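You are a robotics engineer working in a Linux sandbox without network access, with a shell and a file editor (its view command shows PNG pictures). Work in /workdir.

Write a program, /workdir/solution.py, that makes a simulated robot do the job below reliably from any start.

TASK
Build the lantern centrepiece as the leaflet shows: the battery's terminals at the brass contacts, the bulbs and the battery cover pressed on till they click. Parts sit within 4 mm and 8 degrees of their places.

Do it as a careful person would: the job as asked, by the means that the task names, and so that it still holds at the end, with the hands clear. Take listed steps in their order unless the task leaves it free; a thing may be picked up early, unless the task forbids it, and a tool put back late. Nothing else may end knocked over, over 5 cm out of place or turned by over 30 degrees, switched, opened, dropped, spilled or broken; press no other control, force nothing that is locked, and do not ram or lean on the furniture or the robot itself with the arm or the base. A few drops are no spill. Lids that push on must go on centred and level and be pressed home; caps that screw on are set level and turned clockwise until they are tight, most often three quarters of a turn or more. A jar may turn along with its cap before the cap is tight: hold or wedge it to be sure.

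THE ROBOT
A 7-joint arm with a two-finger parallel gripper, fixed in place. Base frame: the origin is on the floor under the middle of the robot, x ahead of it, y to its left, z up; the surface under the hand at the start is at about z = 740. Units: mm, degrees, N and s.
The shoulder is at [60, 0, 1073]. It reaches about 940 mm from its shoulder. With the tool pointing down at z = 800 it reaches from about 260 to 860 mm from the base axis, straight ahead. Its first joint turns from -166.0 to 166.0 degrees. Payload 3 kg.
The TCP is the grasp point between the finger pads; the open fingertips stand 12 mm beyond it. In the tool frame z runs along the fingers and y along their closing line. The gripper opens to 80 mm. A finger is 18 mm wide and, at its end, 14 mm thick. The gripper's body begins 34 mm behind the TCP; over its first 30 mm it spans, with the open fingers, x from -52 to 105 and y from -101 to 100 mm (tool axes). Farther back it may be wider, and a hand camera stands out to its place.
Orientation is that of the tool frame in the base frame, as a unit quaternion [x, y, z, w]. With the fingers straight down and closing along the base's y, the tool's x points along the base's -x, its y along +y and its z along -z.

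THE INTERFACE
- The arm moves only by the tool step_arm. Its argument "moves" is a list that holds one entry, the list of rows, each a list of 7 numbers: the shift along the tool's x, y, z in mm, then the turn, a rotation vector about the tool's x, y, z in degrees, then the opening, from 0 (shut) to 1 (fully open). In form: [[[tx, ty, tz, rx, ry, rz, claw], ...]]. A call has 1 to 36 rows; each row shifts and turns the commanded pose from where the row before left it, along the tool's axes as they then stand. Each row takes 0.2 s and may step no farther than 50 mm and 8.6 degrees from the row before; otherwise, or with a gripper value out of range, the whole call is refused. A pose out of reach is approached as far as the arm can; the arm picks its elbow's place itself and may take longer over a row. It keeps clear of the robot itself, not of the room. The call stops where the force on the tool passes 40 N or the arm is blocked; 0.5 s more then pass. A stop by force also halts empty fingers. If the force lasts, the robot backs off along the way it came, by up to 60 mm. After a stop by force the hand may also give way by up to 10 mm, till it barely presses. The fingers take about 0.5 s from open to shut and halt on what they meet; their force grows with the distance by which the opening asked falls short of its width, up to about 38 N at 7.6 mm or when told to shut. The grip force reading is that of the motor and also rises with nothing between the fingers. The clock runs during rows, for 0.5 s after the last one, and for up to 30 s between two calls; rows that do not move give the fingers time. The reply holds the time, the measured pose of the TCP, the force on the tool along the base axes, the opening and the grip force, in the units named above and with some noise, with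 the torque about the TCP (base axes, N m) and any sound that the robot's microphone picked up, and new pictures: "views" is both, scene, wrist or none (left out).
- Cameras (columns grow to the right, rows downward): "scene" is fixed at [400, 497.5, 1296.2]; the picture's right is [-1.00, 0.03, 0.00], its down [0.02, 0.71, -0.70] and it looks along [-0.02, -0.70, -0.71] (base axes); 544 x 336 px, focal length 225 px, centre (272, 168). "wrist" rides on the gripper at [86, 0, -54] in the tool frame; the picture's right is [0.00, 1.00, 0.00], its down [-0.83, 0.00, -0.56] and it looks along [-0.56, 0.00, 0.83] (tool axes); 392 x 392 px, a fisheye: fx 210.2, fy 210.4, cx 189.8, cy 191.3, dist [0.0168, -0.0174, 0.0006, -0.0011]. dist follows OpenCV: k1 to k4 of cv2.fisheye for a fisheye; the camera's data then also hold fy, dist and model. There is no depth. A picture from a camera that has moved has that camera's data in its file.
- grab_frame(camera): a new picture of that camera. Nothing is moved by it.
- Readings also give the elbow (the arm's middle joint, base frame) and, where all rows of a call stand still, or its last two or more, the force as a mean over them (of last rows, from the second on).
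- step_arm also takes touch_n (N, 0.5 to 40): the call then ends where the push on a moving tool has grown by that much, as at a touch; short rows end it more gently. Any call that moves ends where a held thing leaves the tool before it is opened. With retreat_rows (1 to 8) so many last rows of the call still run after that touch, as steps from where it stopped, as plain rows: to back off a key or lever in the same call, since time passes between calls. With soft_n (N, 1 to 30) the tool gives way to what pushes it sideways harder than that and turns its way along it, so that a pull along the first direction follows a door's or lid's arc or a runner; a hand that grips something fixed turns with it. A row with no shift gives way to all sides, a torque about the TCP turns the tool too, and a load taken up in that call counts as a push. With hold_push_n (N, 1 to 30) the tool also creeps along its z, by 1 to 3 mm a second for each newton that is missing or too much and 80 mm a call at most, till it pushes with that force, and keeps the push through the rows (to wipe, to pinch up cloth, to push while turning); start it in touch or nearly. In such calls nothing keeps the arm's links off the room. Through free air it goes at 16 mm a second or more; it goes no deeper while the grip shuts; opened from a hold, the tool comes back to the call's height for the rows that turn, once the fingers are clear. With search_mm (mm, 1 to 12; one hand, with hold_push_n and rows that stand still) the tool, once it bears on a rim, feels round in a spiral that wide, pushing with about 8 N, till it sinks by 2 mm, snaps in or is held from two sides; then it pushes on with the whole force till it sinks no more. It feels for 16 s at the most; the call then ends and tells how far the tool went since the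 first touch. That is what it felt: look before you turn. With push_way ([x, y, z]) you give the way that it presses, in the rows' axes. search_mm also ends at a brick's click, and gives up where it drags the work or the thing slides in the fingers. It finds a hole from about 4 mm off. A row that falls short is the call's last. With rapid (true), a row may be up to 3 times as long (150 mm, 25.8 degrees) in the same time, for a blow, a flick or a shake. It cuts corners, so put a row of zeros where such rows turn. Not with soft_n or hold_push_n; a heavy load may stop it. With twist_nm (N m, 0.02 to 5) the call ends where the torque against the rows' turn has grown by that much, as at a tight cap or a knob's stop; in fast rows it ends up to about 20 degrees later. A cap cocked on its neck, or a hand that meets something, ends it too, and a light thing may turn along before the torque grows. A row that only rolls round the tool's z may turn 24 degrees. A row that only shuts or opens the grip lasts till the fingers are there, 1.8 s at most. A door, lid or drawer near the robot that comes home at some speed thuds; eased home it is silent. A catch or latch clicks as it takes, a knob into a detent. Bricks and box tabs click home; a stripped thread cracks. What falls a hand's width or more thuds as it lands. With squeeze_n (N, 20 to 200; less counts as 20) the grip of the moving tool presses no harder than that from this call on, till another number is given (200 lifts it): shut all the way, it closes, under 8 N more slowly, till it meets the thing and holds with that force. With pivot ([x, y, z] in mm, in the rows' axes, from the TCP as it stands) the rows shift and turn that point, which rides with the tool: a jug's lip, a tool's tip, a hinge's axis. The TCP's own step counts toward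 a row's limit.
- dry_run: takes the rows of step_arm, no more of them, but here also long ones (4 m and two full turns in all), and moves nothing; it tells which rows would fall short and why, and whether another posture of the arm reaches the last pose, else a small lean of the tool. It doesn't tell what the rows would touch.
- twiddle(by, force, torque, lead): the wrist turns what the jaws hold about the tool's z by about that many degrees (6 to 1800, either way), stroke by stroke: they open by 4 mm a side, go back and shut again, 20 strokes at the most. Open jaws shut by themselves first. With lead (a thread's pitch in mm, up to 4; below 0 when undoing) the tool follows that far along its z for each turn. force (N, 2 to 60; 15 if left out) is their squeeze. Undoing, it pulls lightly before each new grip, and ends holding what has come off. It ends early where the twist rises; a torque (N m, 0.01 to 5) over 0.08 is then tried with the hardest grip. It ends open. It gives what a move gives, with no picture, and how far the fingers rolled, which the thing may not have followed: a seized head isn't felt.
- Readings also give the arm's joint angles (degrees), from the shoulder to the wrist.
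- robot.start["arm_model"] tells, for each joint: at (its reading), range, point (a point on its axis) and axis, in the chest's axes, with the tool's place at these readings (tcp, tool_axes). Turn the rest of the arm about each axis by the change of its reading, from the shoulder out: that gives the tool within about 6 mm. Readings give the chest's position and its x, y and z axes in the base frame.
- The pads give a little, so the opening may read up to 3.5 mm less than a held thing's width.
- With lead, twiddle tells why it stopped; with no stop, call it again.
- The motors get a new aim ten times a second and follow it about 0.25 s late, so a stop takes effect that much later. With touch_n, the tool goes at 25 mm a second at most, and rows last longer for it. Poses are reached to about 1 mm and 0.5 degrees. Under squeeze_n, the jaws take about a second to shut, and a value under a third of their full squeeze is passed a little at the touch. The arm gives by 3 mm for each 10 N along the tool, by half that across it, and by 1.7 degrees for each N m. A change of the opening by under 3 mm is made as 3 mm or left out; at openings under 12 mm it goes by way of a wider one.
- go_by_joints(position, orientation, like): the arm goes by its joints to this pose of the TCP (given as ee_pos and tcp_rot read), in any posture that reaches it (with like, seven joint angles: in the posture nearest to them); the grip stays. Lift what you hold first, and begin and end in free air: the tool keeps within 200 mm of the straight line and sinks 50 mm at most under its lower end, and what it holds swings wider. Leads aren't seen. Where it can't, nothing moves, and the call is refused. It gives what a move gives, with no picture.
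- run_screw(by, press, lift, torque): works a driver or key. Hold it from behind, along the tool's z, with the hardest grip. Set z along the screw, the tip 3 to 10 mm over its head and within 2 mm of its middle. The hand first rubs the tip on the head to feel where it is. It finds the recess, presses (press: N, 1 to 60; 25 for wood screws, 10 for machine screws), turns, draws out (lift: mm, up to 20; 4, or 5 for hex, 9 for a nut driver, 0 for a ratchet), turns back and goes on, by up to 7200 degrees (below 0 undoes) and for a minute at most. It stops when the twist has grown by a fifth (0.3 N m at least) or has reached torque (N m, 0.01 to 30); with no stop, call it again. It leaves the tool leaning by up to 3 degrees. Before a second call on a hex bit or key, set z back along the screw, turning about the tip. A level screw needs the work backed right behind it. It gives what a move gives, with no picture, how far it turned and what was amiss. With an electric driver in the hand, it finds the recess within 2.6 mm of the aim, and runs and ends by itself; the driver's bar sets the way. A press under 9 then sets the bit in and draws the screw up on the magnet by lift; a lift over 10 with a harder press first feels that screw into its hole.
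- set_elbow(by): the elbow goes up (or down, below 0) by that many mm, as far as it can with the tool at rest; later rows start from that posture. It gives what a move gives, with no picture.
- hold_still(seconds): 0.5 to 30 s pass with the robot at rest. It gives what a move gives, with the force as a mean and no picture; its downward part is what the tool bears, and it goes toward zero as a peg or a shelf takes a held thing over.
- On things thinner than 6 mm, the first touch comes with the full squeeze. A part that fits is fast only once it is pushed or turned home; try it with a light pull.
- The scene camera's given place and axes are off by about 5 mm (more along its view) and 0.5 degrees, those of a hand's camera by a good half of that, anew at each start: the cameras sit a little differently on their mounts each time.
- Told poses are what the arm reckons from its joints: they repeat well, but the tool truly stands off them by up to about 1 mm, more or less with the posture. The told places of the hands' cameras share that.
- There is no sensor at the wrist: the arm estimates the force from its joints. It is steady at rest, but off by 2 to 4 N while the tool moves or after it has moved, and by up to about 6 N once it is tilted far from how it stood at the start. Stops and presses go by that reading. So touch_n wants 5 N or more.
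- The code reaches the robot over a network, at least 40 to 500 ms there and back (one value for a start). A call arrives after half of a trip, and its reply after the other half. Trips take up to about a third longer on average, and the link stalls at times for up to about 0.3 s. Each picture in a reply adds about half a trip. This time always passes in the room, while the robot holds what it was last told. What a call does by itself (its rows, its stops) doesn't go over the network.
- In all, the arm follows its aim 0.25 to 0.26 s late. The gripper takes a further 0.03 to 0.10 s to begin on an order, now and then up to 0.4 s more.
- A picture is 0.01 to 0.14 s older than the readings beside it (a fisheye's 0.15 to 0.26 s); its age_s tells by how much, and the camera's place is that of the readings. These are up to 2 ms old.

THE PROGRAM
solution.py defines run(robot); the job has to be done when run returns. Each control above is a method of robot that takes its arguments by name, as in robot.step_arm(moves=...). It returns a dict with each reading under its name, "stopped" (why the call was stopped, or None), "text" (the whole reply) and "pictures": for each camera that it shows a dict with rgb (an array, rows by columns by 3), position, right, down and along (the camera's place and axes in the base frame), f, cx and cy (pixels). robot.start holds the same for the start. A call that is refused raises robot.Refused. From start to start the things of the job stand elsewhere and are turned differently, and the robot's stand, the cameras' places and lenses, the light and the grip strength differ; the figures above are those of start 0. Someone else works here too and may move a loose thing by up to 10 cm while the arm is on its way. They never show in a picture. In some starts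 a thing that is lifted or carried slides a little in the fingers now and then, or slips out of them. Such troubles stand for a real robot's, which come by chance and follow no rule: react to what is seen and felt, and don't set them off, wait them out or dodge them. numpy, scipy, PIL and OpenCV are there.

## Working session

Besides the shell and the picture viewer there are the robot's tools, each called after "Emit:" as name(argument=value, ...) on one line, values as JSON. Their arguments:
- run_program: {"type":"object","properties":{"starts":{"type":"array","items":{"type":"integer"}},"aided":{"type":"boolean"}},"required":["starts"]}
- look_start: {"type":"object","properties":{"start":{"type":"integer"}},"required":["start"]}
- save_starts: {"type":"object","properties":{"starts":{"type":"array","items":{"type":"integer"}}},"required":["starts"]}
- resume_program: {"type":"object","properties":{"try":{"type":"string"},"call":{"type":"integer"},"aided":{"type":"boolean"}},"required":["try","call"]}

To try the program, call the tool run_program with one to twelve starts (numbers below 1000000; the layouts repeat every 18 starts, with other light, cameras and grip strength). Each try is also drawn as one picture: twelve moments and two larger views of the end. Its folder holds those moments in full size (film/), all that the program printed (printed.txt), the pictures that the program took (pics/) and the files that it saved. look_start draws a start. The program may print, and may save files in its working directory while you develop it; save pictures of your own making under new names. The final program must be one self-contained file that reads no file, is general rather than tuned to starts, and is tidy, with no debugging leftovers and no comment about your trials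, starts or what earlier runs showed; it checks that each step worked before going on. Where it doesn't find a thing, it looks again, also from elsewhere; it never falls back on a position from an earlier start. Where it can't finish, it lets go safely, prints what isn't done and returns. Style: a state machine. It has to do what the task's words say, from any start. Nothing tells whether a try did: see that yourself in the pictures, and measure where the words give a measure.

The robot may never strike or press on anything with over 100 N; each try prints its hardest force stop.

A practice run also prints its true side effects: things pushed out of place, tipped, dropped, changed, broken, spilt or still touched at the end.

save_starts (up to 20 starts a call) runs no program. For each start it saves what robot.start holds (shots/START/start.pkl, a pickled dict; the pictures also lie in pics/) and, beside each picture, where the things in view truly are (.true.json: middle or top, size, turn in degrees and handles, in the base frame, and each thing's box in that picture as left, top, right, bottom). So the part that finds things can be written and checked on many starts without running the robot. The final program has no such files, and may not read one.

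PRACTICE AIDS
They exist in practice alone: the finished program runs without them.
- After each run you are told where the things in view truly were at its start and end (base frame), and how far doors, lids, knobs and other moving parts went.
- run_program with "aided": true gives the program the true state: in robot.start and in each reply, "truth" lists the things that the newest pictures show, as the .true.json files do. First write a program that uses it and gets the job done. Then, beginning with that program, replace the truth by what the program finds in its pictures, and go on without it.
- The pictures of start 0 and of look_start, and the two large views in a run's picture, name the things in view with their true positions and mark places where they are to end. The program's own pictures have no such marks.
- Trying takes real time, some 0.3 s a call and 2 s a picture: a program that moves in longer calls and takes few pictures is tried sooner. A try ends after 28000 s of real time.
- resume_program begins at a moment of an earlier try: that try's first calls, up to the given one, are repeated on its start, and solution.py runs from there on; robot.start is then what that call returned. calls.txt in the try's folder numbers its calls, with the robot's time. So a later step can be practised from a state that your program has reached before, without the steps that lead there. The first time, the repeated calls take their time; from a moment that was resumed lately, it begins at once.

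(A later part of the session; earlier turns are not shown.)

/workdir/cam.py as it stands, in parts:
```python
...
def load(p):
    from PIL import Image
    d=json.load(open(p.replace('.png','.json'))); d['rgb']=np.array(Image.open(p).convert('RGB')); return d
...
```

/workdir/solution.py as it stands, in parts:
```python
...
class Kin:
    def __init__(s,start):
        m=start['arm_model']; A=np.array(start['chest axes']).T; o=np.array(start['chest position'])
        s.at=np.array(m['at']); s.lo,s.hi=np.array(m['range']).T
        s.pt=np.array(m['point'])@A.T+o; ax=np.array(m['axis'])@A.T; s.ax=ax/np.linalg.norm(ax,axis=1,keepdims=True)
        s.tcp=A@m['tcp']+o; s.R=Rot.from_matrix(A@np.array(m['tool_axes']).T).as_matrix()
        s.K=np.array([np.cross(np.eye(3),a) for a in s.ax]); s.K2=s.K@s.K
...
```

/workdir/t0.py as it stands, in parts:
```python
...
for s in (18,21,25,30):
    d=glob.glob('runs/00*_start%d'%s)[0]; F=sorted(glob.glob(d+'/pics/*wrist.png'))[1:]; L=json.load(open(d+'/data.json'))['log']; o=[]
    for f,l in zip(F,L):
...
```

View /workdir/v/a.png

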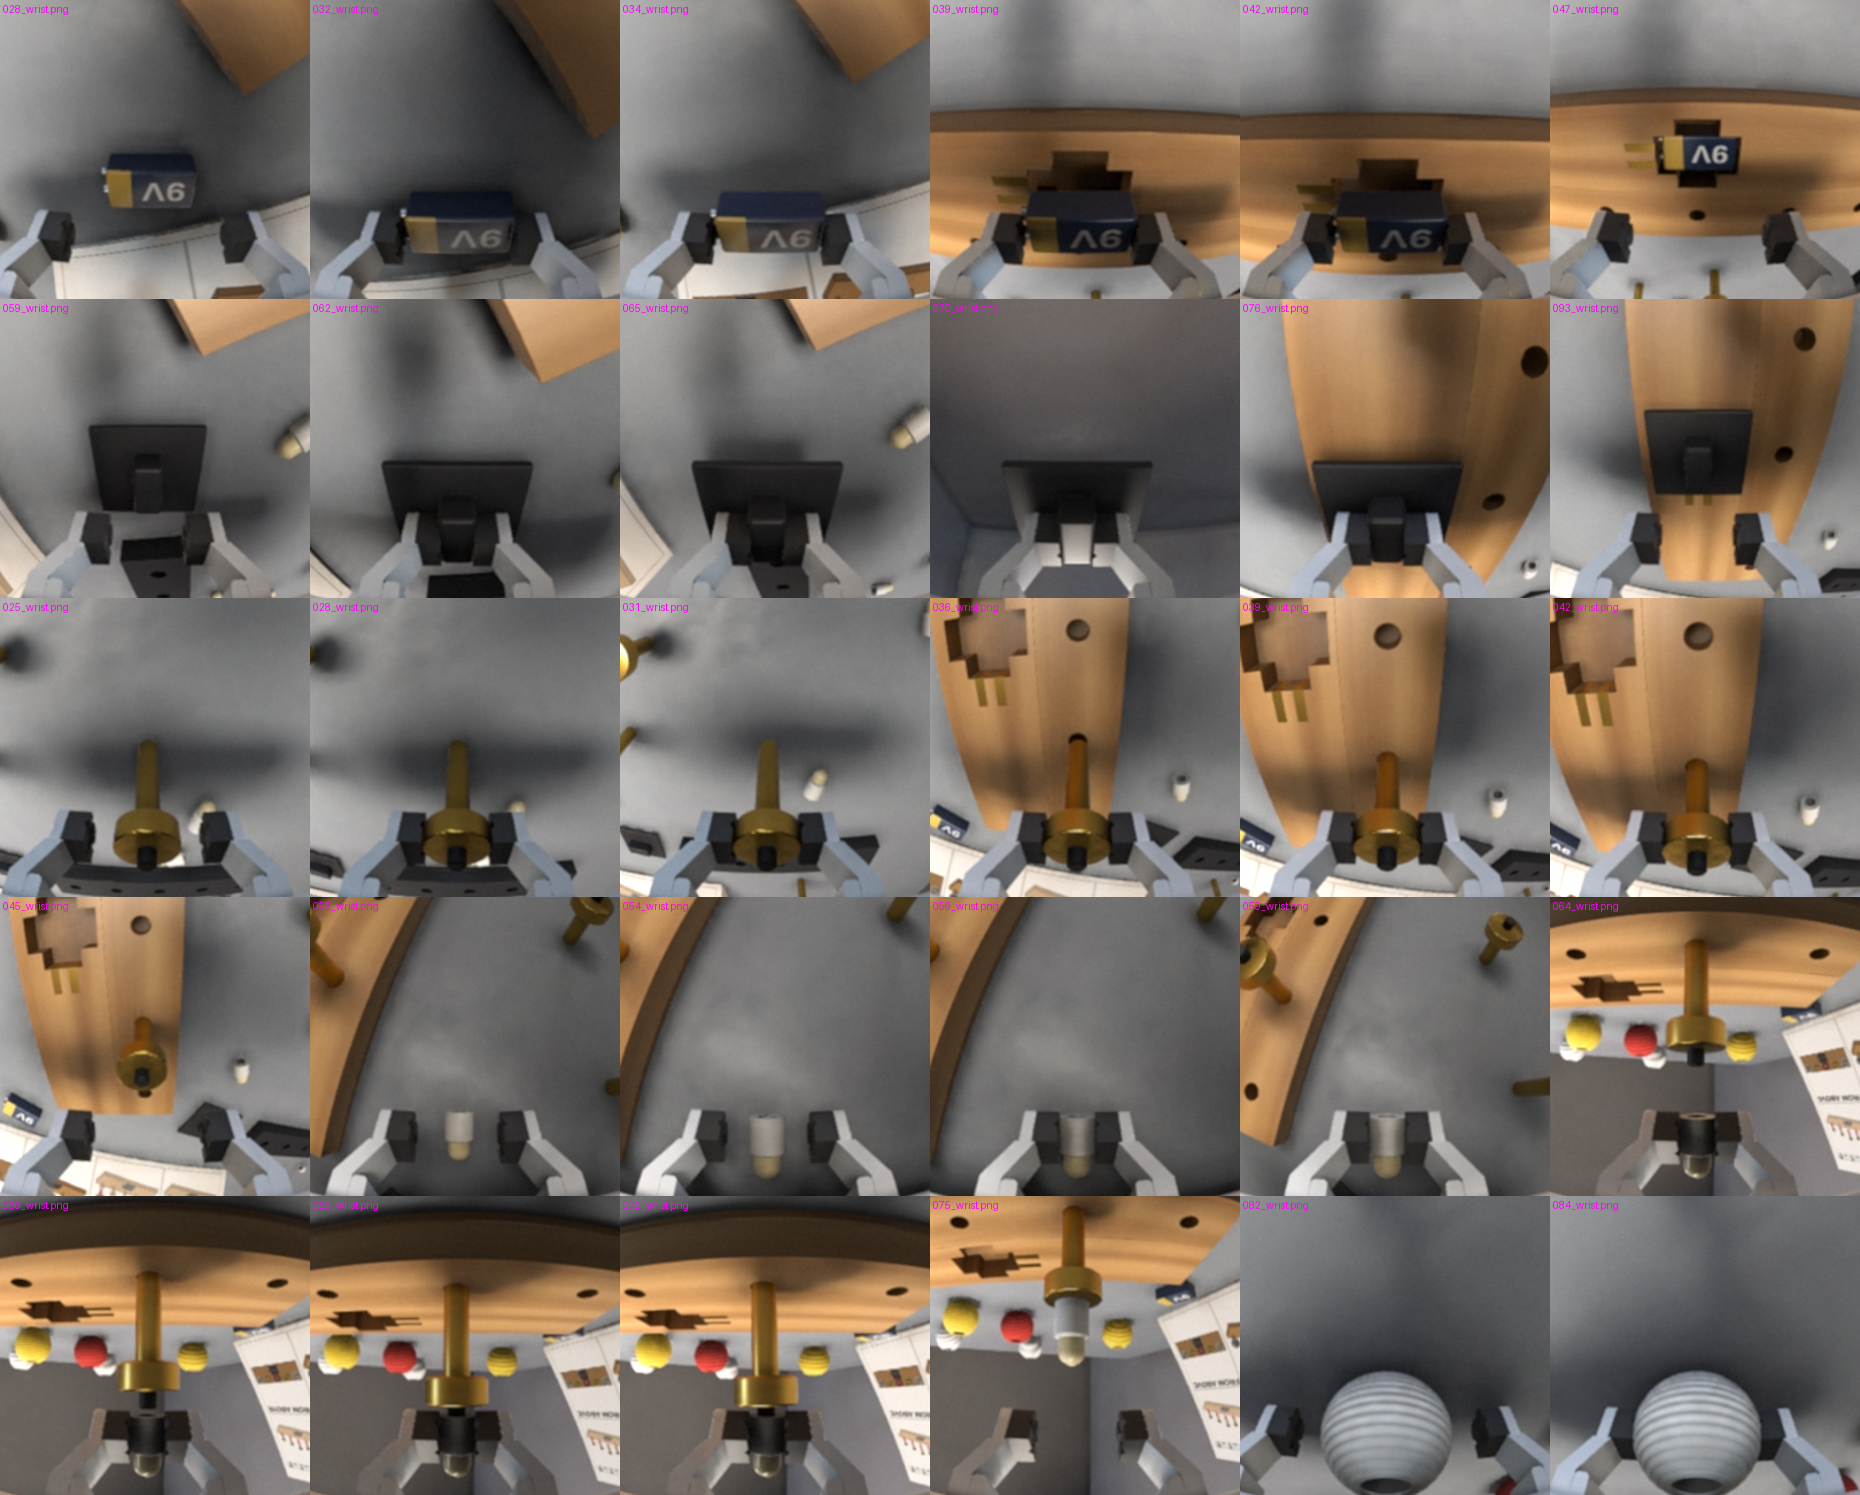

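```bash
cd /workdir && mkdir -p src && cat > src/a_geom.py <<'E'
"""Builds the lantern centrepiece: battery, cover, stems, bulbs, lanterns.

The hand camera finds the parts by colour and fits their known shapes to the
edges in its pictures. A state machine then fetches, fits and checks one part
after the other. Poses are 4 x 4 matrices in the base frame (mm, degrees).
"""
from collections import Counter
from dataclasses import dataclass
from functools import lru_cache
from itertools import product

import cv2
import numpy as np
from numpy.linalg import inv, norm
from scipy.spatial import ConvexHull
from scipy.spatial.transform import Rotation

# ---------------------------------------------------------------- poses

UP = np.array([0.0, 0.0, 1.0])


def shift(x=0.0, y=0.0, z=0.0):
    pose = np.eye(4)
    pose[:3, 3] = x, y, z
    return pose


def turn(x=0.0, y=0.0, z=0.0):
    pose = np.eye(4)
    pose[:3, :3] = cv2.Rodrigues(np.radians([x, y, z], dtype=float))[0]
    return pose


def nudged(pose, step, pivot=None):
    """The pose shifted and turned by six numbers, given in its parent's axes."""
    pivot = pose[:3, 3] if pivot is None else pivot
    return shift(*(pivot + step[:3])) @ turn(*step[3:6]) @ shift(*-pivot) @ pose


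def difference(start, end):
    """The six numbers that nudge one pose into the other."""
    spin = Rotation.from_matrix(end[:3, :3] @ start[:3, :3].T).as_rotvec(degrees=True)
    return np.r_[end[:3, 3] - start[:3, 3], spin]


def apply(pose, points):
    return np.asarray(points, float) @ pose[:3, :3].T + pose[:3, 3]


def unit(vectors):
    return vectors / np.maximum(norm(vectors, axis=-1, keepdims=True), 1e-9)


def heading(vector):
    return np.degrees(np.arctan2(vector[1], vector[0]))


def angle(a, b):
    return np.degrees(np.arccos(np.clip(unit(a) @ unit(b), -1, 1)))


def hand(yaw, tilt=0.0):
    """Fingers down with the camera toward yaw; a positive tilt raises the camera."""
    return turn(z=yaw) @ turn(y=180 + tilt)


# ---------------------------------------------------------------- shapes

class Piece:
    """A convex solid of one colour, with points strung along its edges."""

    def __init__(self, colour, corners, spacing=2.0, creases=False):
        self.colour, self.corners = colour, np.array(corners, float)
        self.centre = (self.corners.min(0) + self.corners.max(0)) / 2
        self.radius = norm(self.corners - self.centre, axis=1).max()
        hull = ConvexHull(self.corners)
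        self.planes = np.unique(hull.equations.round(5), axis=0)
        edges = []
        for face, others in enumerate(hull.neighbors):
            for k, other in enumerate(others):
                planes = hull.equations[[face, other]]
                bend = planes[0, :3] @ planes[1, :3]
                if other < face or bend > 0.9999:
                    continue
                a, b = self.corners[np.delete(hull.simplices[face], k)]
                count = round(norm(b - a) / spacing + 0.25)
                for along in (np.arange(count) + 0.5) / max(count, 1):
                    edges.append((a + (b - a) * along, unit(b - a), planes, creases and bend < 0.5))
        self.points, self.tangents, self.faces, self.crease = map(np.array, zip(*edges))

    def outline(self, eye):
        """Edge points that show from the eye, their tangents, and which are creases."""
        front = (self.faces @ np.r_[eye, 1] > 0).sum(1)
        keep = (front == 1) | (front == 2) & self.crease
        points, tangents = self.points[keep], self.tangents[keep]
        sense = np.sign((np.cross(tangents, points - eye) * (points - self.centre)).sum(1))
        return points, tangents * sense[:, None], front[keep] == 2

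    def hides(self, eye, points, margin=0.02):
        """Which of the points lie in or behind this piece, as seen from the eye."""
        near = self.planes @ np.r_[eye, 1] - margin
        far = points @ self.planes[:, :3].T + self.planes[:, 3] - margin
        with np.errstate(divide="ignore", invalid="ignore"):
            crossing = near / (near - far)
        enters = np.where(near > 0, crossing, 0).max(1)
        leaves = np.where(far > 0, crossing, 1).min(1)
        return ~((near > 0) & (far > 0)).any(1) & (enters <= leaves)


def box(xs, ys, zs):
    return list(product(xs, ys, zs))


def lathe(*profile, at=(0, 0), sides=28):
    """Corners of a round body with this profile of (radius, height)."""
    turns = np.linspace(0, 2 * np.pi, sides, endpoint=False)
    return [(at[0] + r * np.cos(a), at[1] + r * np.sin(a), z) for r, z in profile for a in turns]


def rod(radius, bottom, top, **options):
    return lathe((radius, bottom), (radius, top), **options)


FOOT_TOP = 27.8
SOCKET_FLOOR = 7.8
HOLES = [(x, 30.5) for x in (-140, -70, 0, 70, 140)]
POCKET_Y = -22.5
HEAD_TOP = {"short stem": 50.0, "medium stem": 75.0, "long stem": 100.0}
LANTERNS = ("white lantern", "yellow lantern", "red lantern")
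PIN = 8.0


def foot_shape():
    face = FOOT_TOP + 0.05, FOOT_TOP + 0.1
    holes = [Piece("hole", rod(6, *face, at=hole, sides=20)) for hole in HOLES]
    pocket = [Piece("hole", box((-x, x), (POCKET_Y - y, POCKET_Y + y), face), 4)
              for x, y in ((25.5, 14), (13, 25))]
    return [Piece("wood", box((-170, 170), (-57.5, 57.5), (0, FOOT_TOP)), 8)] + holes + pocket


def battery_shape():
    return [Piece("navy", box((-24.25, 21.25), (-13.25, 13.25), (0, 17.5)), creases=True),
            Piece("yellow", box((9.5, 21.0), (-12.9, 12.9), (17.55, 17.6)))]


def cover_shape():
    return [Piece("black", box((-30, 30), (-29, 29), (3.2, 5.7)), 3),
            Piece("black", box((-16, 16), (-6, 6), (5.7, 20)), creases=True)]


def stem_shape(top):
    return [Piece("brass", rod(5.5, 0, top - 12, sides=20)),
            Piece("brass", rod(14, top - 12, top), creases=True),
            Piece("black", rod(3.8, top, top + PIN, sides=12))]


def bulb_shape():
    dome = [(6.5, 17.5)] + [(6.5 * np.cos(a), 22.5 + 6.5 * np.sin(a)) for a in np.radians([0, 25, 50, 72])]
    return [Piece("white", rod(8, 0, 17.5, sides=24)), Piece("cream", lathe(*dome, sides=16), 1.5)]


def lantern_shape(colour):
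    arc = np.radians(np.linspace(-66, 66, 11))
    globe = lathe(*zip(26.5 * np.cos(arc), 23.5 + 23.5 * np.sin(arc) / np.sin(arc[-1])), sides=24)
    return [Piece(colour, globe, 5), Piece("hole", rod(9.2, 47.05, 47.1, sides=20))]


SHAPES = {
    "foot": foot_shape(), "battery": battery_shape(), "cover": cover_shape(), "bulb": bulb_shape(),
    **{kind: stem_shape(top) for kind, top in HEAD_TOP.items()},
    **{kind: lantern_shape(kind.split()[0]) for kind in LANTERNS},
    "holder": [Piece("black", box((-120, 120), (-25, 25), (0, 20)), 8)],
    "leaflet": [Piece("paper", box((-210, 210), (0, 190), (0,)) + box((-210, 210), (153, 190), (265,)), 12)],
}

MOUNT = shift(86.2, 0, -53.4) @ turn(y=-34.22) @ turn(z=90)
TIP = dict(x=(-9.0, 9.0), y=(1.5, 10.0), z=(-8.0, 10.0))


@lru_cache(maxsize=None)
def fingertips(gap):
    return [Piece("black", box(TIP["x"], side * (gap / 2 + np.array(TIP["y"])), TIP["z"]), 1.5)
            for side in (-1, 1)]


@lru_cache(maxsize=None)
def hand_shape(gap):
    """The hand as its own camera sees it."""
    pieces = [Piece("hand", box((-40, 22), (-400, 400), (-52, -33)), 50)]
    for side in (-1, 1):
        y = side * (gap / 2 + np.array([0, 14, 10, 27]))
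        pieces += [Piece("hand", box((-9, 9), y[:2], (-8, 11)), 10),
                   Piece("hand", box((-9, 9), y[[2, 1]], (-8,)) + box((-9, 9), y[2:], (-24, -34)), 10)]
    return pieces


@dataclass(eq=False)
class Thing:
    kind: str
    pose: np.ndarray

    @property
    def shape(self):
        return SHAPES[self.kind]

    @property
    def centre(self):
        corners = np.vstack([piece.corners for piece in self.shape])
        return apply(self.pose, (corners.min(0) + corners.max(0)) / 2)


E
cat > src/b_view.py <<'E'
# ---------------------------------------------------------------- pictures

class View:
    """One picture of the hand camera, with the tool's pose at that moment."""

    def __init__(self, picture, gap, mount):
        self.image = np.asarray(picture["rgb"], np.float32)
        self.focal = np.array([picture["f"], picture["fy"]])
        self.middle = np.array([picture["cx"], picture["cy"]])
        self.dist = picture["dist"]
        told = shift(*picture["position"])
        axes = np.array([picture["right"], picture["down"], picture["along"]]).T
        told[:3, :3] = Rotation.from_matrix(axes).as_matrix()
        self.tool = told @ inv(MOUNT)
        self.gap, self.mount = gap, mount

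    @property
    def camera(self):
        return self.tool @ self.mount

    def pixels(self, points):
        """Where points, given in the camera's frame, fall in the picture."""
        radial = np.maximum(norm(points[..., :2], axis=-1), 1e-9)
        theta = np.arctan2(radial, points[..., 2])
        bent = theta * np.polyval([*self.dist[::-1], 1], theta ** 2)
        return self.middle + self.focal * points[..., :2] * (bent / radial)[..., None]

    def shows(self, points, hand_hides=True):
        """Which points of the camera's frame are in the picture and clear of the hand."""
        pixels = self.pixels(points)
        shown = ((pixels > 4) & (pixels < np.array(self.image.shape[1::-1]) - 5)).all(1)
        shown &= norm(pixels - self.middle, axis=1) < 1.02 * self.focal[0]
        if hand_hides:
            beyond = apply(self.mount, 1000 * unit(points))
            for piece in hand_shape(round(self.gap)):
                shown &= ~piece.hides(self.mount[:3, 3], beyond, 1.0)
        return shown

    def edge_offsets(self, pixels, normals, contrast, reach):
        """How far along its normal the nearest clear edge lies from each pixel, and its strength."""
        steps = np.arange(-reach - 1.5, reach + 1.51, 0.25)
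        sideways = normals[:, ::-1] * [1, -1]
        profile = 0
        for side in (-0.8, 0, 0.8):
            at = ((pixels + side * sideways)[:, None] + normals[:, None] * steps[:, None]).astype(np.float32)
            profile = profile + cv2.remap(self.image, at[..., 0], at[..., 1], cv2.INTER_CUBIC) / 3
        slope, steps = (profile[:, :-6] - profile[:, 6:]) / 1.5, steps[3:-3]
        strength = np.where(contrast.any(1)[:, None], (slope * contrast[:, None]).sum(2), norm(slope, axis=2) / 1.7)
        before, here, after = strength[:, :-2], strength[:, 1:-1], strength[:, 2:]
        peaks = np.where((here >= before) & (here > after), here, 0)
        best = (peaks * np.exp(-(steps[1:-1] / reach) ** 2)).argmax(1)
        before, here, after, peak = (a[np.arange(len(best)), best] for a in (before, here, after, peaks))
        fine = 0.5 * (before - after) / np.minimum(before - 2 * here + after, -1e-6)
        return steps[best + 1] + 0.25 * np.clip(fine, -1, 1), peak


# Weights of red, green and blue by which a colour stands out; other colours take any edge.
CONTRAST = {"wood": (0.8, 0, -0.8), "hole": (-0.5, -0.4, -0.1), "black": (-0.33, -0.33, -0.33),
            "red": (0.7, -0.4, -0.3), "yellow": (0.4, 0.4, -0.8)}
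EDGE_NOISE = 0.35


class Sighting:
    """A shape in one view; placing(x) is its pose in the camera's frame for the unknowns x."""

    def __init__(self, view, shape, placing, others=(), hand_hides=True):
        self.view, self.shape, self.placing = view, shape, placing
        self.others, self.hand_hides = others, hand_hides

    def measure(self, x, reach):
        pose = self.placing(x)
        eye = inv(pose)[:3, 3]
        found = []
        for piece in self.shape:
            points, tangents, crease = piece.outline(eye)
            keep = np.ones(len(points), bool)
            for other in self.shape:
                if other is not piece:
                    keep &= ~other.hides(eye, points)
            contrast = np.outer(~crease, CONTRAST.get(piece.colour, (0, 0, 0)))
            found.append(np.hstack([points, tangents, contrast])[keep])
        found = np.vstack(found)
        seen = apply(pose, found[:, :3])
        keep = self.view.shows(seen, self.hand_hides)
        keep &= ~hidden(self.view.camera[:3, 3], apply(self.view.camera, seen), self.others)
        self.points, tangents, contrast = np.hsplit(found[keep], 3)
        self.found = self.normals = np.zeros((0, 2))
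        self.clear = np.zeros(0, bool)
        if keep.any():
            pixels = self.view.pixels(seen[keep])
            along = unit(self.view.pixels(apply(pose, self.points + 0.1 * tangents)) - pixels)
            self.normals = along[:, ::-1] * [1, -1]
            offsets, strength = self.view.edge_offsets(pixels, self.normals, contrast, reach)
            self.found, self.clear = pixels + self.normals * offsets[:, None], strength > 2.0

    def errors(self, x):
        pixels = self.view.pixels(apply(self.placing(x), self.points))
        return ((pixels - self.found) * self.normals).sum(1)[self.clear]


def hidden(eye, points, things, margin=1.5):
    """Which points are covered by any of the things, as seen from the eye."""
    covered = np.zeros(len(points), bool)
    for thing in things:
        back = inv(thing.pose)
        local_eye, local = apply(back, eye), apply(back, points)
        rays = unit(local - local_eye)
        for piece in thing.shape:
            close = norm(np.cross(rays, piece.centre - local_eye), axis=1) < piece.radius + margin
            if close.any() and piece.colour != "hole":
                covered[close] |= piece.hides(local_eye, local[close], margin)
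    return covered


def fit(sightings, spread, reaches):
    """The unknowns that lay the shapes on the pictures' edges, and the share of edges that agree."""
    spread = np.maximum(spread, 1e-4)
    x = np.zeros(len(spread))

    def errors(at):
        return np.concatenate([sighting.errors(at) for sighting in sightings])

    for reach in reaches:
        for sighting in sightings:
            sighting.measure(x, reach)
        error = errors(x)
        slopes = np.stack([errors(x + step) - error for step in 0.01 * np.eye(len(x))], 1) / 0.01
        step = np.zeros(len(x))
        for scale in reach * np.array([0.8, 0.5, 0.3, 0.25, 0.25]):
            weighted = slopes.T / (1 + ((error + slopes @ step) / scale) ** 2) / (2 * EDGE_NOISE) ** 2
            step = -np.linalg.solve(weighted @ slopes + np.diag(spread ** -2), weighted @ error + x / spread ** 2)
        x = x + step
    expected = sum(len(sighting.points) for sighting in sightings)
    return x, (abs(errors(x)) < 0.8).sum() / max(expected, 20)


def locate(thing, views, spread, others=(), reaches=(5, 3, 2, 1.5), pivot=None):
    """The thing's pose refined in these views, and how well its edges agree."""
    pivot = thing.centre if pivot is None else pivot

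    def sighting(view):
        back = inv(view.camera)
        return Sighting(view, thing.shape, lambda x: back @ nudged(thing.pose, x, pivot), others)

    x, support = fit([sighting(view) for view in views], np.array(spread, float), reaches)
    return nudged(thing.pose, x, pivot), support


def calibrate(foot, views, others):
    """The camera's true mount and the foot's pose, from the fingertips and the foot seen from all sides."""
    sightings = []
    for view in views:
        sightings += [
            Sighting(view, fingertips(round(view.gap)), lambda x: inv(nudged(MOUNT, x)), hand_hides=False),
            Sighting(view, foot.shape, lambda x, tool=view.tool: inv(tool @ nudged(MOUNT, x)) @ nudged(foot.pose, x[6:]),
                     others)]
    spread = np.array([3, 3, 3, 0.3, 0.3, 0.3, 5, 5, 3, 0, 0, 3])
    x, support = fit(sightings, spread, (12, 8, 5, 3, 2, 1.5, 1.5))
    return nudged(MOUNT, x), nudged(foot.pose, x[6:]), support


E
cat > build.sh <<'E'
#!/bin/sh
cd /workdir; cat src/[a-y]_*.py > prog.py; cp prog.py solution.py; for f in "$@"; do cat $f >> solution.py; done
E
chmod +x build.sh; cat > dev.py <<'E'
import glob,json,sys,time,pickle
import numpy as np, cv2
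from PIL import Image
from prog import *
import prog
np.set_printoptions(suppress=True,precision=2,linewidth=220)
def pic(f):
    d=json.load(open(f.replace('.png','.json'))); d['rgb']=np.array(Image.open(f).convert('RGB')); return d
def rundir(s): return glob.glob('runs/00[89]_start%d'%s)[0]
def survey(s,mount=MOUNT): return [View(pic(f),80,mount) for f in sorted(glob.glob(rundir(s)+'/pics/*wrist.png'))]
NAME={'oak centrepiece foot':'foot','block battery':'battery','battery cover':'cover','lantern bulb':'bulb','stem holder':'holder'}
def thing(t):
    k=NAME.get(t['name'],t['name'].replace('small ','')); c=np.array(t['centre'])
    if k=='bulb' and t['tilt']>45: return Thing(k,shift(c[0],c[1],748)@turn(z=t['yaw'])@turn(y=90)@shift(z=-14.5))
    if k=='leaflet': return Thing(k,shift(c[0],c[1],740)@turn(z=t['yaw'])@shift(y=-95))
    return Thing(k,shift(c[0],c[1],740)@turn(z=t['yaw']))
def truth(s): return [thing(t) for t in json.load(open(rundir(s)+'/data.json'))['truth']]
def draw(view,sightings,x=None,size=400,gamma=.7,box=None):
    uv=np.vstack([view.pixels(apply(s.placing(x),s.points)) for s in sightings])
    if len(uv)==0: return np.zeros((size,size,3),np.uint8)
    m=(uv.min(0)+uv.max(0))/2; h=max(25,np.abs(uv-m).max()*1.15)
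    if box: m,h=np.array(box[:2]),box[2]
    k=size/2/h
    im=cv2.warpAffine(view.image,np.array([[k,0,size/2-k*m[0]],[0,k,size/2-k*m[1]]]),(size,size),flags=cv2.INTER_CUBIC)
    im=(255*(im.clip(0,255)/255.)**gamma).astype(np.uint8)
    for s in sightings:
        p=view.pixels(apply(s.placing(x),s.points)); e=np.full(len(p),9.); e[s.clear]=abs(s.errors(x))
        for q,ee in zip((p-m)*k+size/2,e): cv2.circle(im,tuple(np.round(q).astype(int)),1,(0,255,0) if ee<.8 else (255,0,0) if ee<9 else (0,80,255),-1)
    return im
def show(t,view,others=(),**k):
    b=inv(view.camera); s=Sighting(view,t.shape,lambda x:b@t.pose,others); s.measure(None,1.5); return draw(view,[s],**k)
def sheet(ims,cols,f='v/a.png'):
    ims=list(ims); ims+= [ims[0]*0]*(-len(ims)%cols)
    Image.fromarray(np.vstack([np.hstack(ims[i:i+cols]) for i in range(0,len(ims),cols)])).save(f)
E
./build.sh; cat > t1.py <<'E'
from dev import *
ims=[]
for s in (18,24):
    V=survey(s)[-4:]; T=truth(s); foot=[t for t in T if t.kind=='foot'][0]; O=[t for t in T if t is not foot]
    t0=time.time(); m,p,sup=calibrate(foot,V,O); print(s,difference(MOUNT,m),difference(foot.pose,p),sup,time.time()-t0)
    for v in V: v.mount=m
    foot.pose=p
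    sg=Sighting(V[0],fingertips(80),lambda x:inv(m),hand_hides=False); sg.measure(None,1.5)
    ims+=[draw(V[0],[sg],size=450,box=(285,268,35)),show(foot,V[1],O,size=450),show(foot,V[2],O,size=450)]
    u,v=np.meshgrid(np.linspace(-1.3,1.3,300),np.linspace(-1.3,1.3,300)); r=np.hypot(u,v); P=np.stack([u/r*np.sin(r),v/r*np.sin(r),np.cos(r)],-1).reshape(-1,3)*200
    im=V[0].image.astype(np.uint8).copy(); q=V[0].pixels(P[V[0].shows(P)]).round().astype(int); im[q[:,1],q[:,0],1]=255; ims.append(cv2.resize(im,(450,450)))
sheet(ims,4)
E
python3 t1.py
```

```text
18 [ 0.83 -1.   -1.39  0.01 -0.04 -0.43] [ 0.23 -1.18  2.81 -0.    0.   -0.09] 0.7571819425444597 0.2776165008544922
24 [ 0.15 -1.4  -4.6  -0.36 -0.05  0.08] [ 0.15 -0.04  3.39 -0.   -0.    0.03] 0.8044382801664355 0.27350401878356934
```

View /workdir/v/a.png

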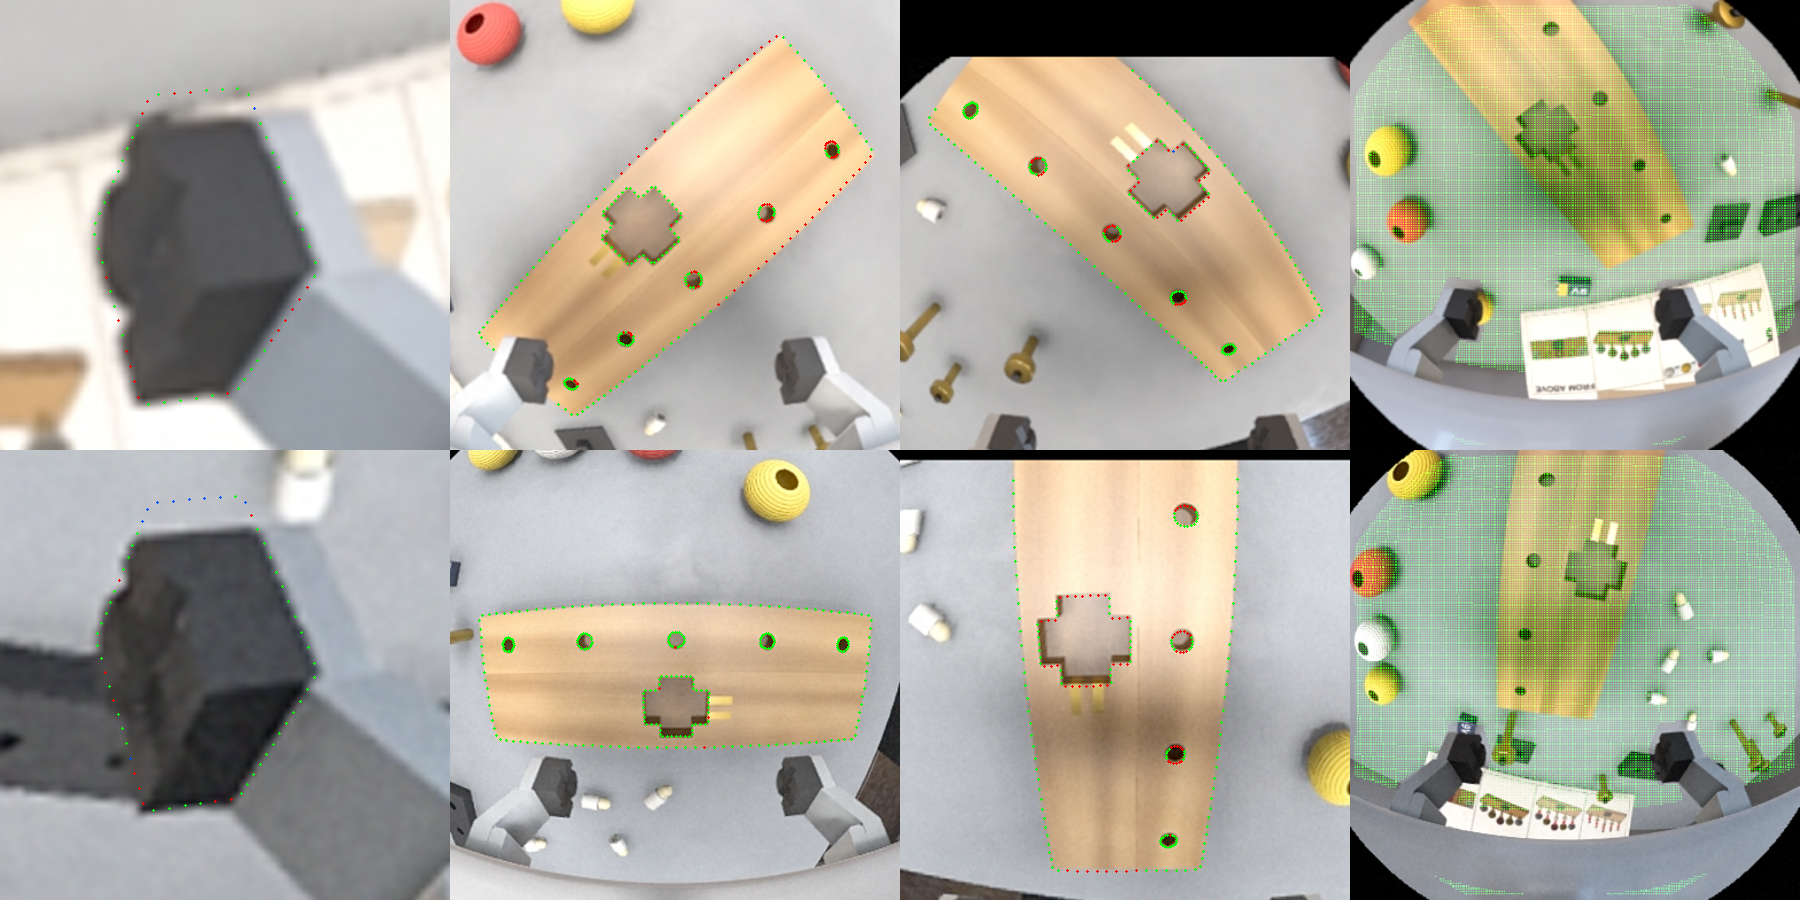

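```bash
cd /workdir && python3 - <<'E'
import re
p='src/a_geom.py'; s=open(p).read()
s=s.replace('''    return [Piece("black", box(TIP["x"], side * (gap / 2 + np.array(TIP["y"])), TIP["z"]), 1.5)
            for side in (-1, 1)]
''','''    """The black tips, without the outline of their soft pads."""
    pieces = []
    for side in (-1, 1):
        y = side * (gap / 2 + np.array([0, 3.5, TIP["y"]]))
        pieces += [Piece("black", box(TIP["x"], y[[0, 2]], TIP["z"]), 1.2),
                   Piece(None, box((-11, 11), y[:2] - [side, 0], (-11, 11)), 10)]
    return pieces
''').replace('TIP = dict(x=(-9.0, 9.0), y=(1.5, 10.0), z=(-8.0, 10.0))','TIP = dict(x=(-9.0, 9.0), y=10.0, z=(-8.5, 8.0))')
s=s.replace('box((-40, 22), (-400, 400), (-52, -33))','box((-40, 22), (-400, 400), (-90, -33))')
open(p,'w').write(s)
p='src/b_view.py'; s=open(p).read()
s=s.replace('''        for piece in self.shape:
            points, tangents, crease''','''        for piece in (piece for piece in self.shape if piece.colour):
            points, tangents, crease''')
open(p,'w').write(s)
E
./build.sh; cat > t2.py <<'E'
from dev import *
from scipy.optimize import least_squares
D={}
for s in range(18,36):
    V=survey(s)[1:]; T=truth(s); foot=[t for t in T if t.kind=='foot'][0]; O=[t for t in T if t is not foot]
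    W=[v for v in V if v.shows(apply(inv(v.camera),foot.centre[None]))[0]]
    sg=[Sighting(v, foot.shape, lambda x, tool=v.tool: inv(tool @ nudged(MOUNT, x)) @ nudged(foot.pose, x[6:]),O) for v in W]
    x,sup=fit(sg,np.array([3,3,3,.3,.3,.3,1,1,.05,0,0,1]),(8,5,3,2,1.5,1.5))
    print(s,len(W),x,round(sup,2),np.median(abs(np.concatenate([g.errors(x) for g in sg]))).round(2))
    D[s]=x
pickle.dump(D,open('v/footcal.pkl','wb')); X=np.array(list(D.values())); print(X.mean(0),X.std(0))
E
python3 t2.py
```

```text
18 8 [ 0.14 -0.15  1.62  0.07 -0.07 -0.16  0.02 -1.16 -0.04 -0.    0.   -0.34] 0.91 0.23
19 9 [-4.21  3.38  0.66  0.09  0.34 -0.16 -0.68 -0.19 -0.04  0.    0.   -0.11] 0.88 0.27
20 8 [-0.48 -0.7  -1.48 -0.07 -0.35 -0.13  0.83  0.97 -0.02 -0.   -0.    0.17] 0.91 0.22
21 9 [-2.07 -0.3  -0.61 -0.09 -0.   -0.06 -0.74  0.21 -0.03 -0.    0.   -0.41] 0.85 0.24
22 7 [ 0.88 -1.22 -1.17  0.23 -0.2  -0.   -0.11  1.08 -0.01  0.   -0.   -0.43] 0.95 0.25
23 8 [ 3.2   2.07 -4.91  0.05 -0.09 -0.18 -0.54  0.36 -0.03 -0.   -0.    0.42] 0.91 0.22
24 7 [-1.26 -1.09 -1.58 -0.24  0.06  0.    0.1  -0.   -0.03  0.   -0.    0.12] 0.98 0.18
25 9 [-1.16  0.69  3.05  0.12  0.2  -0.56  0.32 -0.3  -0.02  0.    0.   -0.23] 0.88 0.29
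26 8 [ 4.49 -0.78 -4.69 -0.09  0.09  0.38 -0.12 -0.26 -0.03 -0.    0.    0.2 ] 0.94 0.21
27 7 [ 0.56  0.63 -6.55  0.17 -0.13  0.01 -0.07 -0.47 -0.01 -0.   -0.   -0.55] 0.93 0.2
28 9 [ 1.64 -1.78  0.2  -0.03  0.15 -0.32  0.74  0.55 -0.03  0.   -0.   -0.45] 0.96 0.2
29 7 [-2.35 -0.88 -0.2  -0.23  0.32 -0.14 -0.02  0.23 -0.01  0.   -0.   -0.03] 0.95 0.18
30 9 [ 1.96  0.53 -3.86 -0.11 -0.42  0.04  0.07 -0.57 -0.02 -0.    0.    0.1 ] 0.96 0.22
31 7 [-0.46  1.02 -4.27  0.15 -0.09 -0.37 -0.22  0.07 -0.02 -0.   -0.    0.25] 0.98 0.23
32 7 [ 0.59  0.57 -1.71 -0.11 -0.02 -0.1   0.43  0.15 -0.02  0.   -0.    0.08] 0.96 0.15
33 7 [-0.86 -0.59 -1.87  0.06 -0.07 -0.11 -0.99  0.05 -0.02 -0.    0.   -0.09] 0.93 0.24
34 7 [ 2.4  -0.84 -4.53  0.01  0.07  0.13  0.19 -0.38 -0.03 -0.   -0.    0.13] 0.9 0.29
35 9 [ 0.58  2.23  0.75  0.02 -0.44 -0.06 -0.18 -0.   -0.02  0.    0.   -0.09] 0.97 0.2
[ 0.2   0.16 -1.73  0.   -0.04 -0.1  -0.05  0.02 -0.02 -0.   -0.   -0.07] [2.05 1.33 2.52 0.13 0.22 0.19 0.47 0.52 0.01 0.   0.   0.27]
```

```bash
cd /workdir && cat > t3.py <<'E'
from dev import *
import scipy.sparse as sp
D=pickle.load(open('v/footcal.pkl','rb'))
# globals: 0 fscale,1 cx,2 cy, 3 x-,4 x+,5 y,6 z-,7 z+, 8 foot z, 9 L,10 W,11 hole y,12 hole r,13 pocket y, 14 pocket grow, 15 k1
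NG=16; g=np.zeros(NG); gs=np.array([float(a) for a in sys.argv[1].split(',')]); gs=np.maximum(gs,1e-5)
S={}
for s in range(18,36):
    V=survey(s)[1:]; T=truth(s); foot=[t for t in T if t.kind=='foot'][0]; O=[t for t in T if t is not foot]
    W=[v for v in V if v.shows(apply(inv(v.camera),foot.centre[None]))[0]]
    S[s]=[foot,O,W,W,D[s].copy()]
# start 0 with several gaps
import re
foot=Thing('foot',shift(552,-107,740)@turn(z=22))
W=[View(pic(f),80,MOUNT) for f in sorted(glob.glob('runs/005_start0/pics/*wrist.png'))[1:11]]
G=[]
for r,n,gap in (('007','045',None),('007','075',None),('006','093',None)): pass
S[0]=[foot,[],W,W,np.zeros(12)]
def tipd(P,gap,g):
    P=P.copy(); x,y,z=P.T.copy()
    P[:,0]+=np.where(x<TIP['x'][0]+.01,g[3],0)+np.where(x>TIP['x'][1]-.01,g[4],0)
    P[:,1]+=np.sign(y)*np.where(abs(y)>gap/2+TIP['y']-.01,g[5],0)
    P[:,2]+=np.where(z<TIP['z'][0]+.01,g[6],0)+np.where(z>TIP['z'][1]-.01,g[7],0); return P
def footd(P,g):
    P=P.copy(); x,y,z=P.T.copy(); P[:,2]+=g[8]
    P[:,0]+=np.sign(x)*(abs(x)>169.9)*g[9]; P[:,1]+=np.sign(y)*(abs(y)>57.4)*g[10]
    h=(z>27.82)&(y>15); k=(z>27.82)&(y<15); P[h,1]+=g[11]; d=unit(np.c_[x-70*np.round(x/70),y-30.5]); P[h,:2]+=d[h]*g[12]
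    P[k,1]+=g[13]; P[k,0]+=np.sign(x[k])*g[14]; P[k,1]+=np.sign(y[k]+22.5)*g[14]
    return P
f0=W[0].focal.copy(); m0=W[0].middle.copy(); d0=list(W[0].dist)
def err(sgs,x,g):
    o=[]
    for s in sgs:
        v=s.view; v.focal=f0*(1+g[0]/100); v.middle=m0+g[1:3]; v.dist=[d0[0]+g[15]/100]+d0[1:]
        P=footd(s.points,g) if s.shape is SHAPES['foot'] else tipd(s.points,v.gap,g)
        o.append(((v.pixels(apply(s.placing(x),P))-s.found)*s.normals).sum(1)[s.clear])
    return np.concatenate(o)
xs=np.array([3,3,3,.3,.3,.3,1,1,.3,1e-4,1e-4,1])
for reach in (5,4,3,3,2,2,2,2):
    H=np.diag(gs**-2.); b=g/gs**2; keep={}; allE=[]
    for s,(foot,O,W,F,x) in S.items():
        sgs=[Sighting(v, foot.shape, lambda x, tool=v.tool,foot=foot: inv(tool @ nudged(MOUNT, x)) @ nudged(foot.pose, x[6:]),O) for v in W]
        sgs+=[Sighting(v,fingertips(v.gap),lambda x:inv(nudged(MOUNT,x)),hand_hides=False) for v in F]
        err([],x,g)
        for q in sgs: q.view.focal=f0*(1+g[0]/100); q.view.middle=m0+g[1:3]; q.measure(x,reach)
        e=err(sgs,x,g); Jx=np.stack([err(sgs,x+d,g)-e for d in .01*np.eye(12)],1)/.01; Jg=np.stack([err(sgs,x,g+d)-e for d in .01*np.eye(NG)],1)/.01
        w=1/(1+(e/(.3*reach))**2)/.5; A=(Jx.T*w)@Jx+np.diag(xs**-2); B=(Jx.T*w)@Jg; c=(Jx.T*w)@e+x/xs**2
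        H+=(Jg.T*w)@Jg-B.T@np.linalg.solve(A,B); b=b+(Jg.T*w)@e-B.T@np.linalg.solve(A,c); keep[s]=(A,B,c); allE.append(e)
    dg=-np.linalg.solve(H,b); g=g+dg
    for s,(A,B,c) in keep.items(): S[s][4]=S[s][4]-np.linalg.solve(A,c+B@dg)
    print(reach,g,np.median(abs(np.concatenate(allE))).round(3))
print('sd',np.sqrt(np.diag(inv(H))))
X=np.array([S[s][4] for s in S]); print(X.mean(0),X.std(0)); print(X[-1]); print((X[:-1]-np.array(list(D.values()))).std(0))
E
python3 t3.py 0,0,0,.3,.3,3,3,3,0,.5,.5,.5,.5,.5,.5,0; python3 t3.py 1,1,1,.3,.3,3,3,3,2,.5,.5,.5,.5,.5,.5,1
```

```text
Traceback (most recent call last):
  File "/workdir/t3.py", line 43, in <module>
    err([],x,g)
    ~~~^^^^^^^^
  File "/workdir/t3.py", line 36, in err
    return np.concatenate(o)
           ~~~~~~~~~~~~~~^^^
ValueError: need at least one array to concatenate
Traceback (most recent call last):
  File "/workdir/t3.py", line 43, in <module>
    err([],x,g)
    ~~~^^^^^^^^
  File "/workdir/t3.py", line 36, in err
    return np.concatenate(o)
           ~~~~~~~~~~~~~~^^^
ValueError: need at least one array to concatenate
```

```bash
cd /workdir && sed -i '/^        err(\[\],x,g)/d' t3.py; python3 t3.py 0,0,0,.3,.3,3,3,3,0,.5,.5,.5,.5,.5,.5,0 | tail -7; python3 t3.py 1,1,1,.3,.3,3,3,3,2,.5,.5,.5,.5,.5,.5,1 | tail -7
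```

```text
2 [-0.   -0.    0.    0.45 -0.52 -0.54  0.13  1.6  -0.   -0.32 -0.18 -0.11 -0.02 -0.04  0.   -0.  ] 0.238
2 [-0.   -0.    0.    0.39 -0.46 -0.57  0.1   1.58 -0.   -0.32 -0.18 -0.1  -0.02 -0.04  0.01 -0.  ] 0.236
2 [-0.   -0.    0.    0.35 -0.43 -0.6   0.08  1.57 -0.   -0.32 -0.18 -0.1  -0.02 -0.04  0.01 -0.  ] 0.235
sd [0.   0.   0.   0.22 0.18 0.12 0.12 0.16 0.   0.03 0.01 0.02 0.01 0.02 0.01 0.  ]
[-0.15 -0.21 -1.23 -0.07 -0.   -0.11 -0.03  0.02 -0.43  0.    0.   -0.09] [2.01 1.31 2.36 0.12 0.22 0.19 0.47 0.5  0.41 0.   0.   0.28]
[-1.38  1.03 -1.41  0.13 -0.08 -0.07  0.38 -0.26 -1.62  0.   -0.   -0.32]
[0.36 0.28 0.35 0.05 0.08 0.02 0.05 0.02 0.31 0.   0.   0.02]
2 [-0.01 -0.3   0.16  0.41 -0.49 -0.57  0.3   1.84 -0.81 -0.24 -0.14 -0.1  -0.03 -0.05  0.01 -0.02] 0.24
2 [-0.02 -0.31  0.15  0.36 -0.45 -0.59  0.26  1.81 -0.84 -0.24 -0.13 -0.1  -0.03 -0.05  0.01 -0.03] 0.24
2 [-0.02 -0.29  0.15  0.33 -0.42 -0.61  0.22  1.76 -0.86 -0.23 -0.13 -0.1  -0.03 -0.05  0.01 -0.03] 0.24
sd [0.03 0.1  0.07 0.22 0.18 0.12 0.12 0.16 0.09 0.03 0.01 0.02 0.01 0.02 0.01 0.03]
[-0.19 -0.23 -0.77 -0.01 -0.06 -0.07 -0.04  0.03 -0.   -0.    0.   -0.1 ] [2.02 1.3  2.39 0.12 0.22 0.19 0.47 0.5  0.36 0.   0.   0.28]
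[-1.44  1.04 -1.17  0.21 -0.11 -0.02  0.37 -0.26 -0.94 -0.    0.   -0.32]
[0.36 0.27 0.3  0.05 0.08 0.02 0.04 0.03 0.29 0.   0.   0.03]
```

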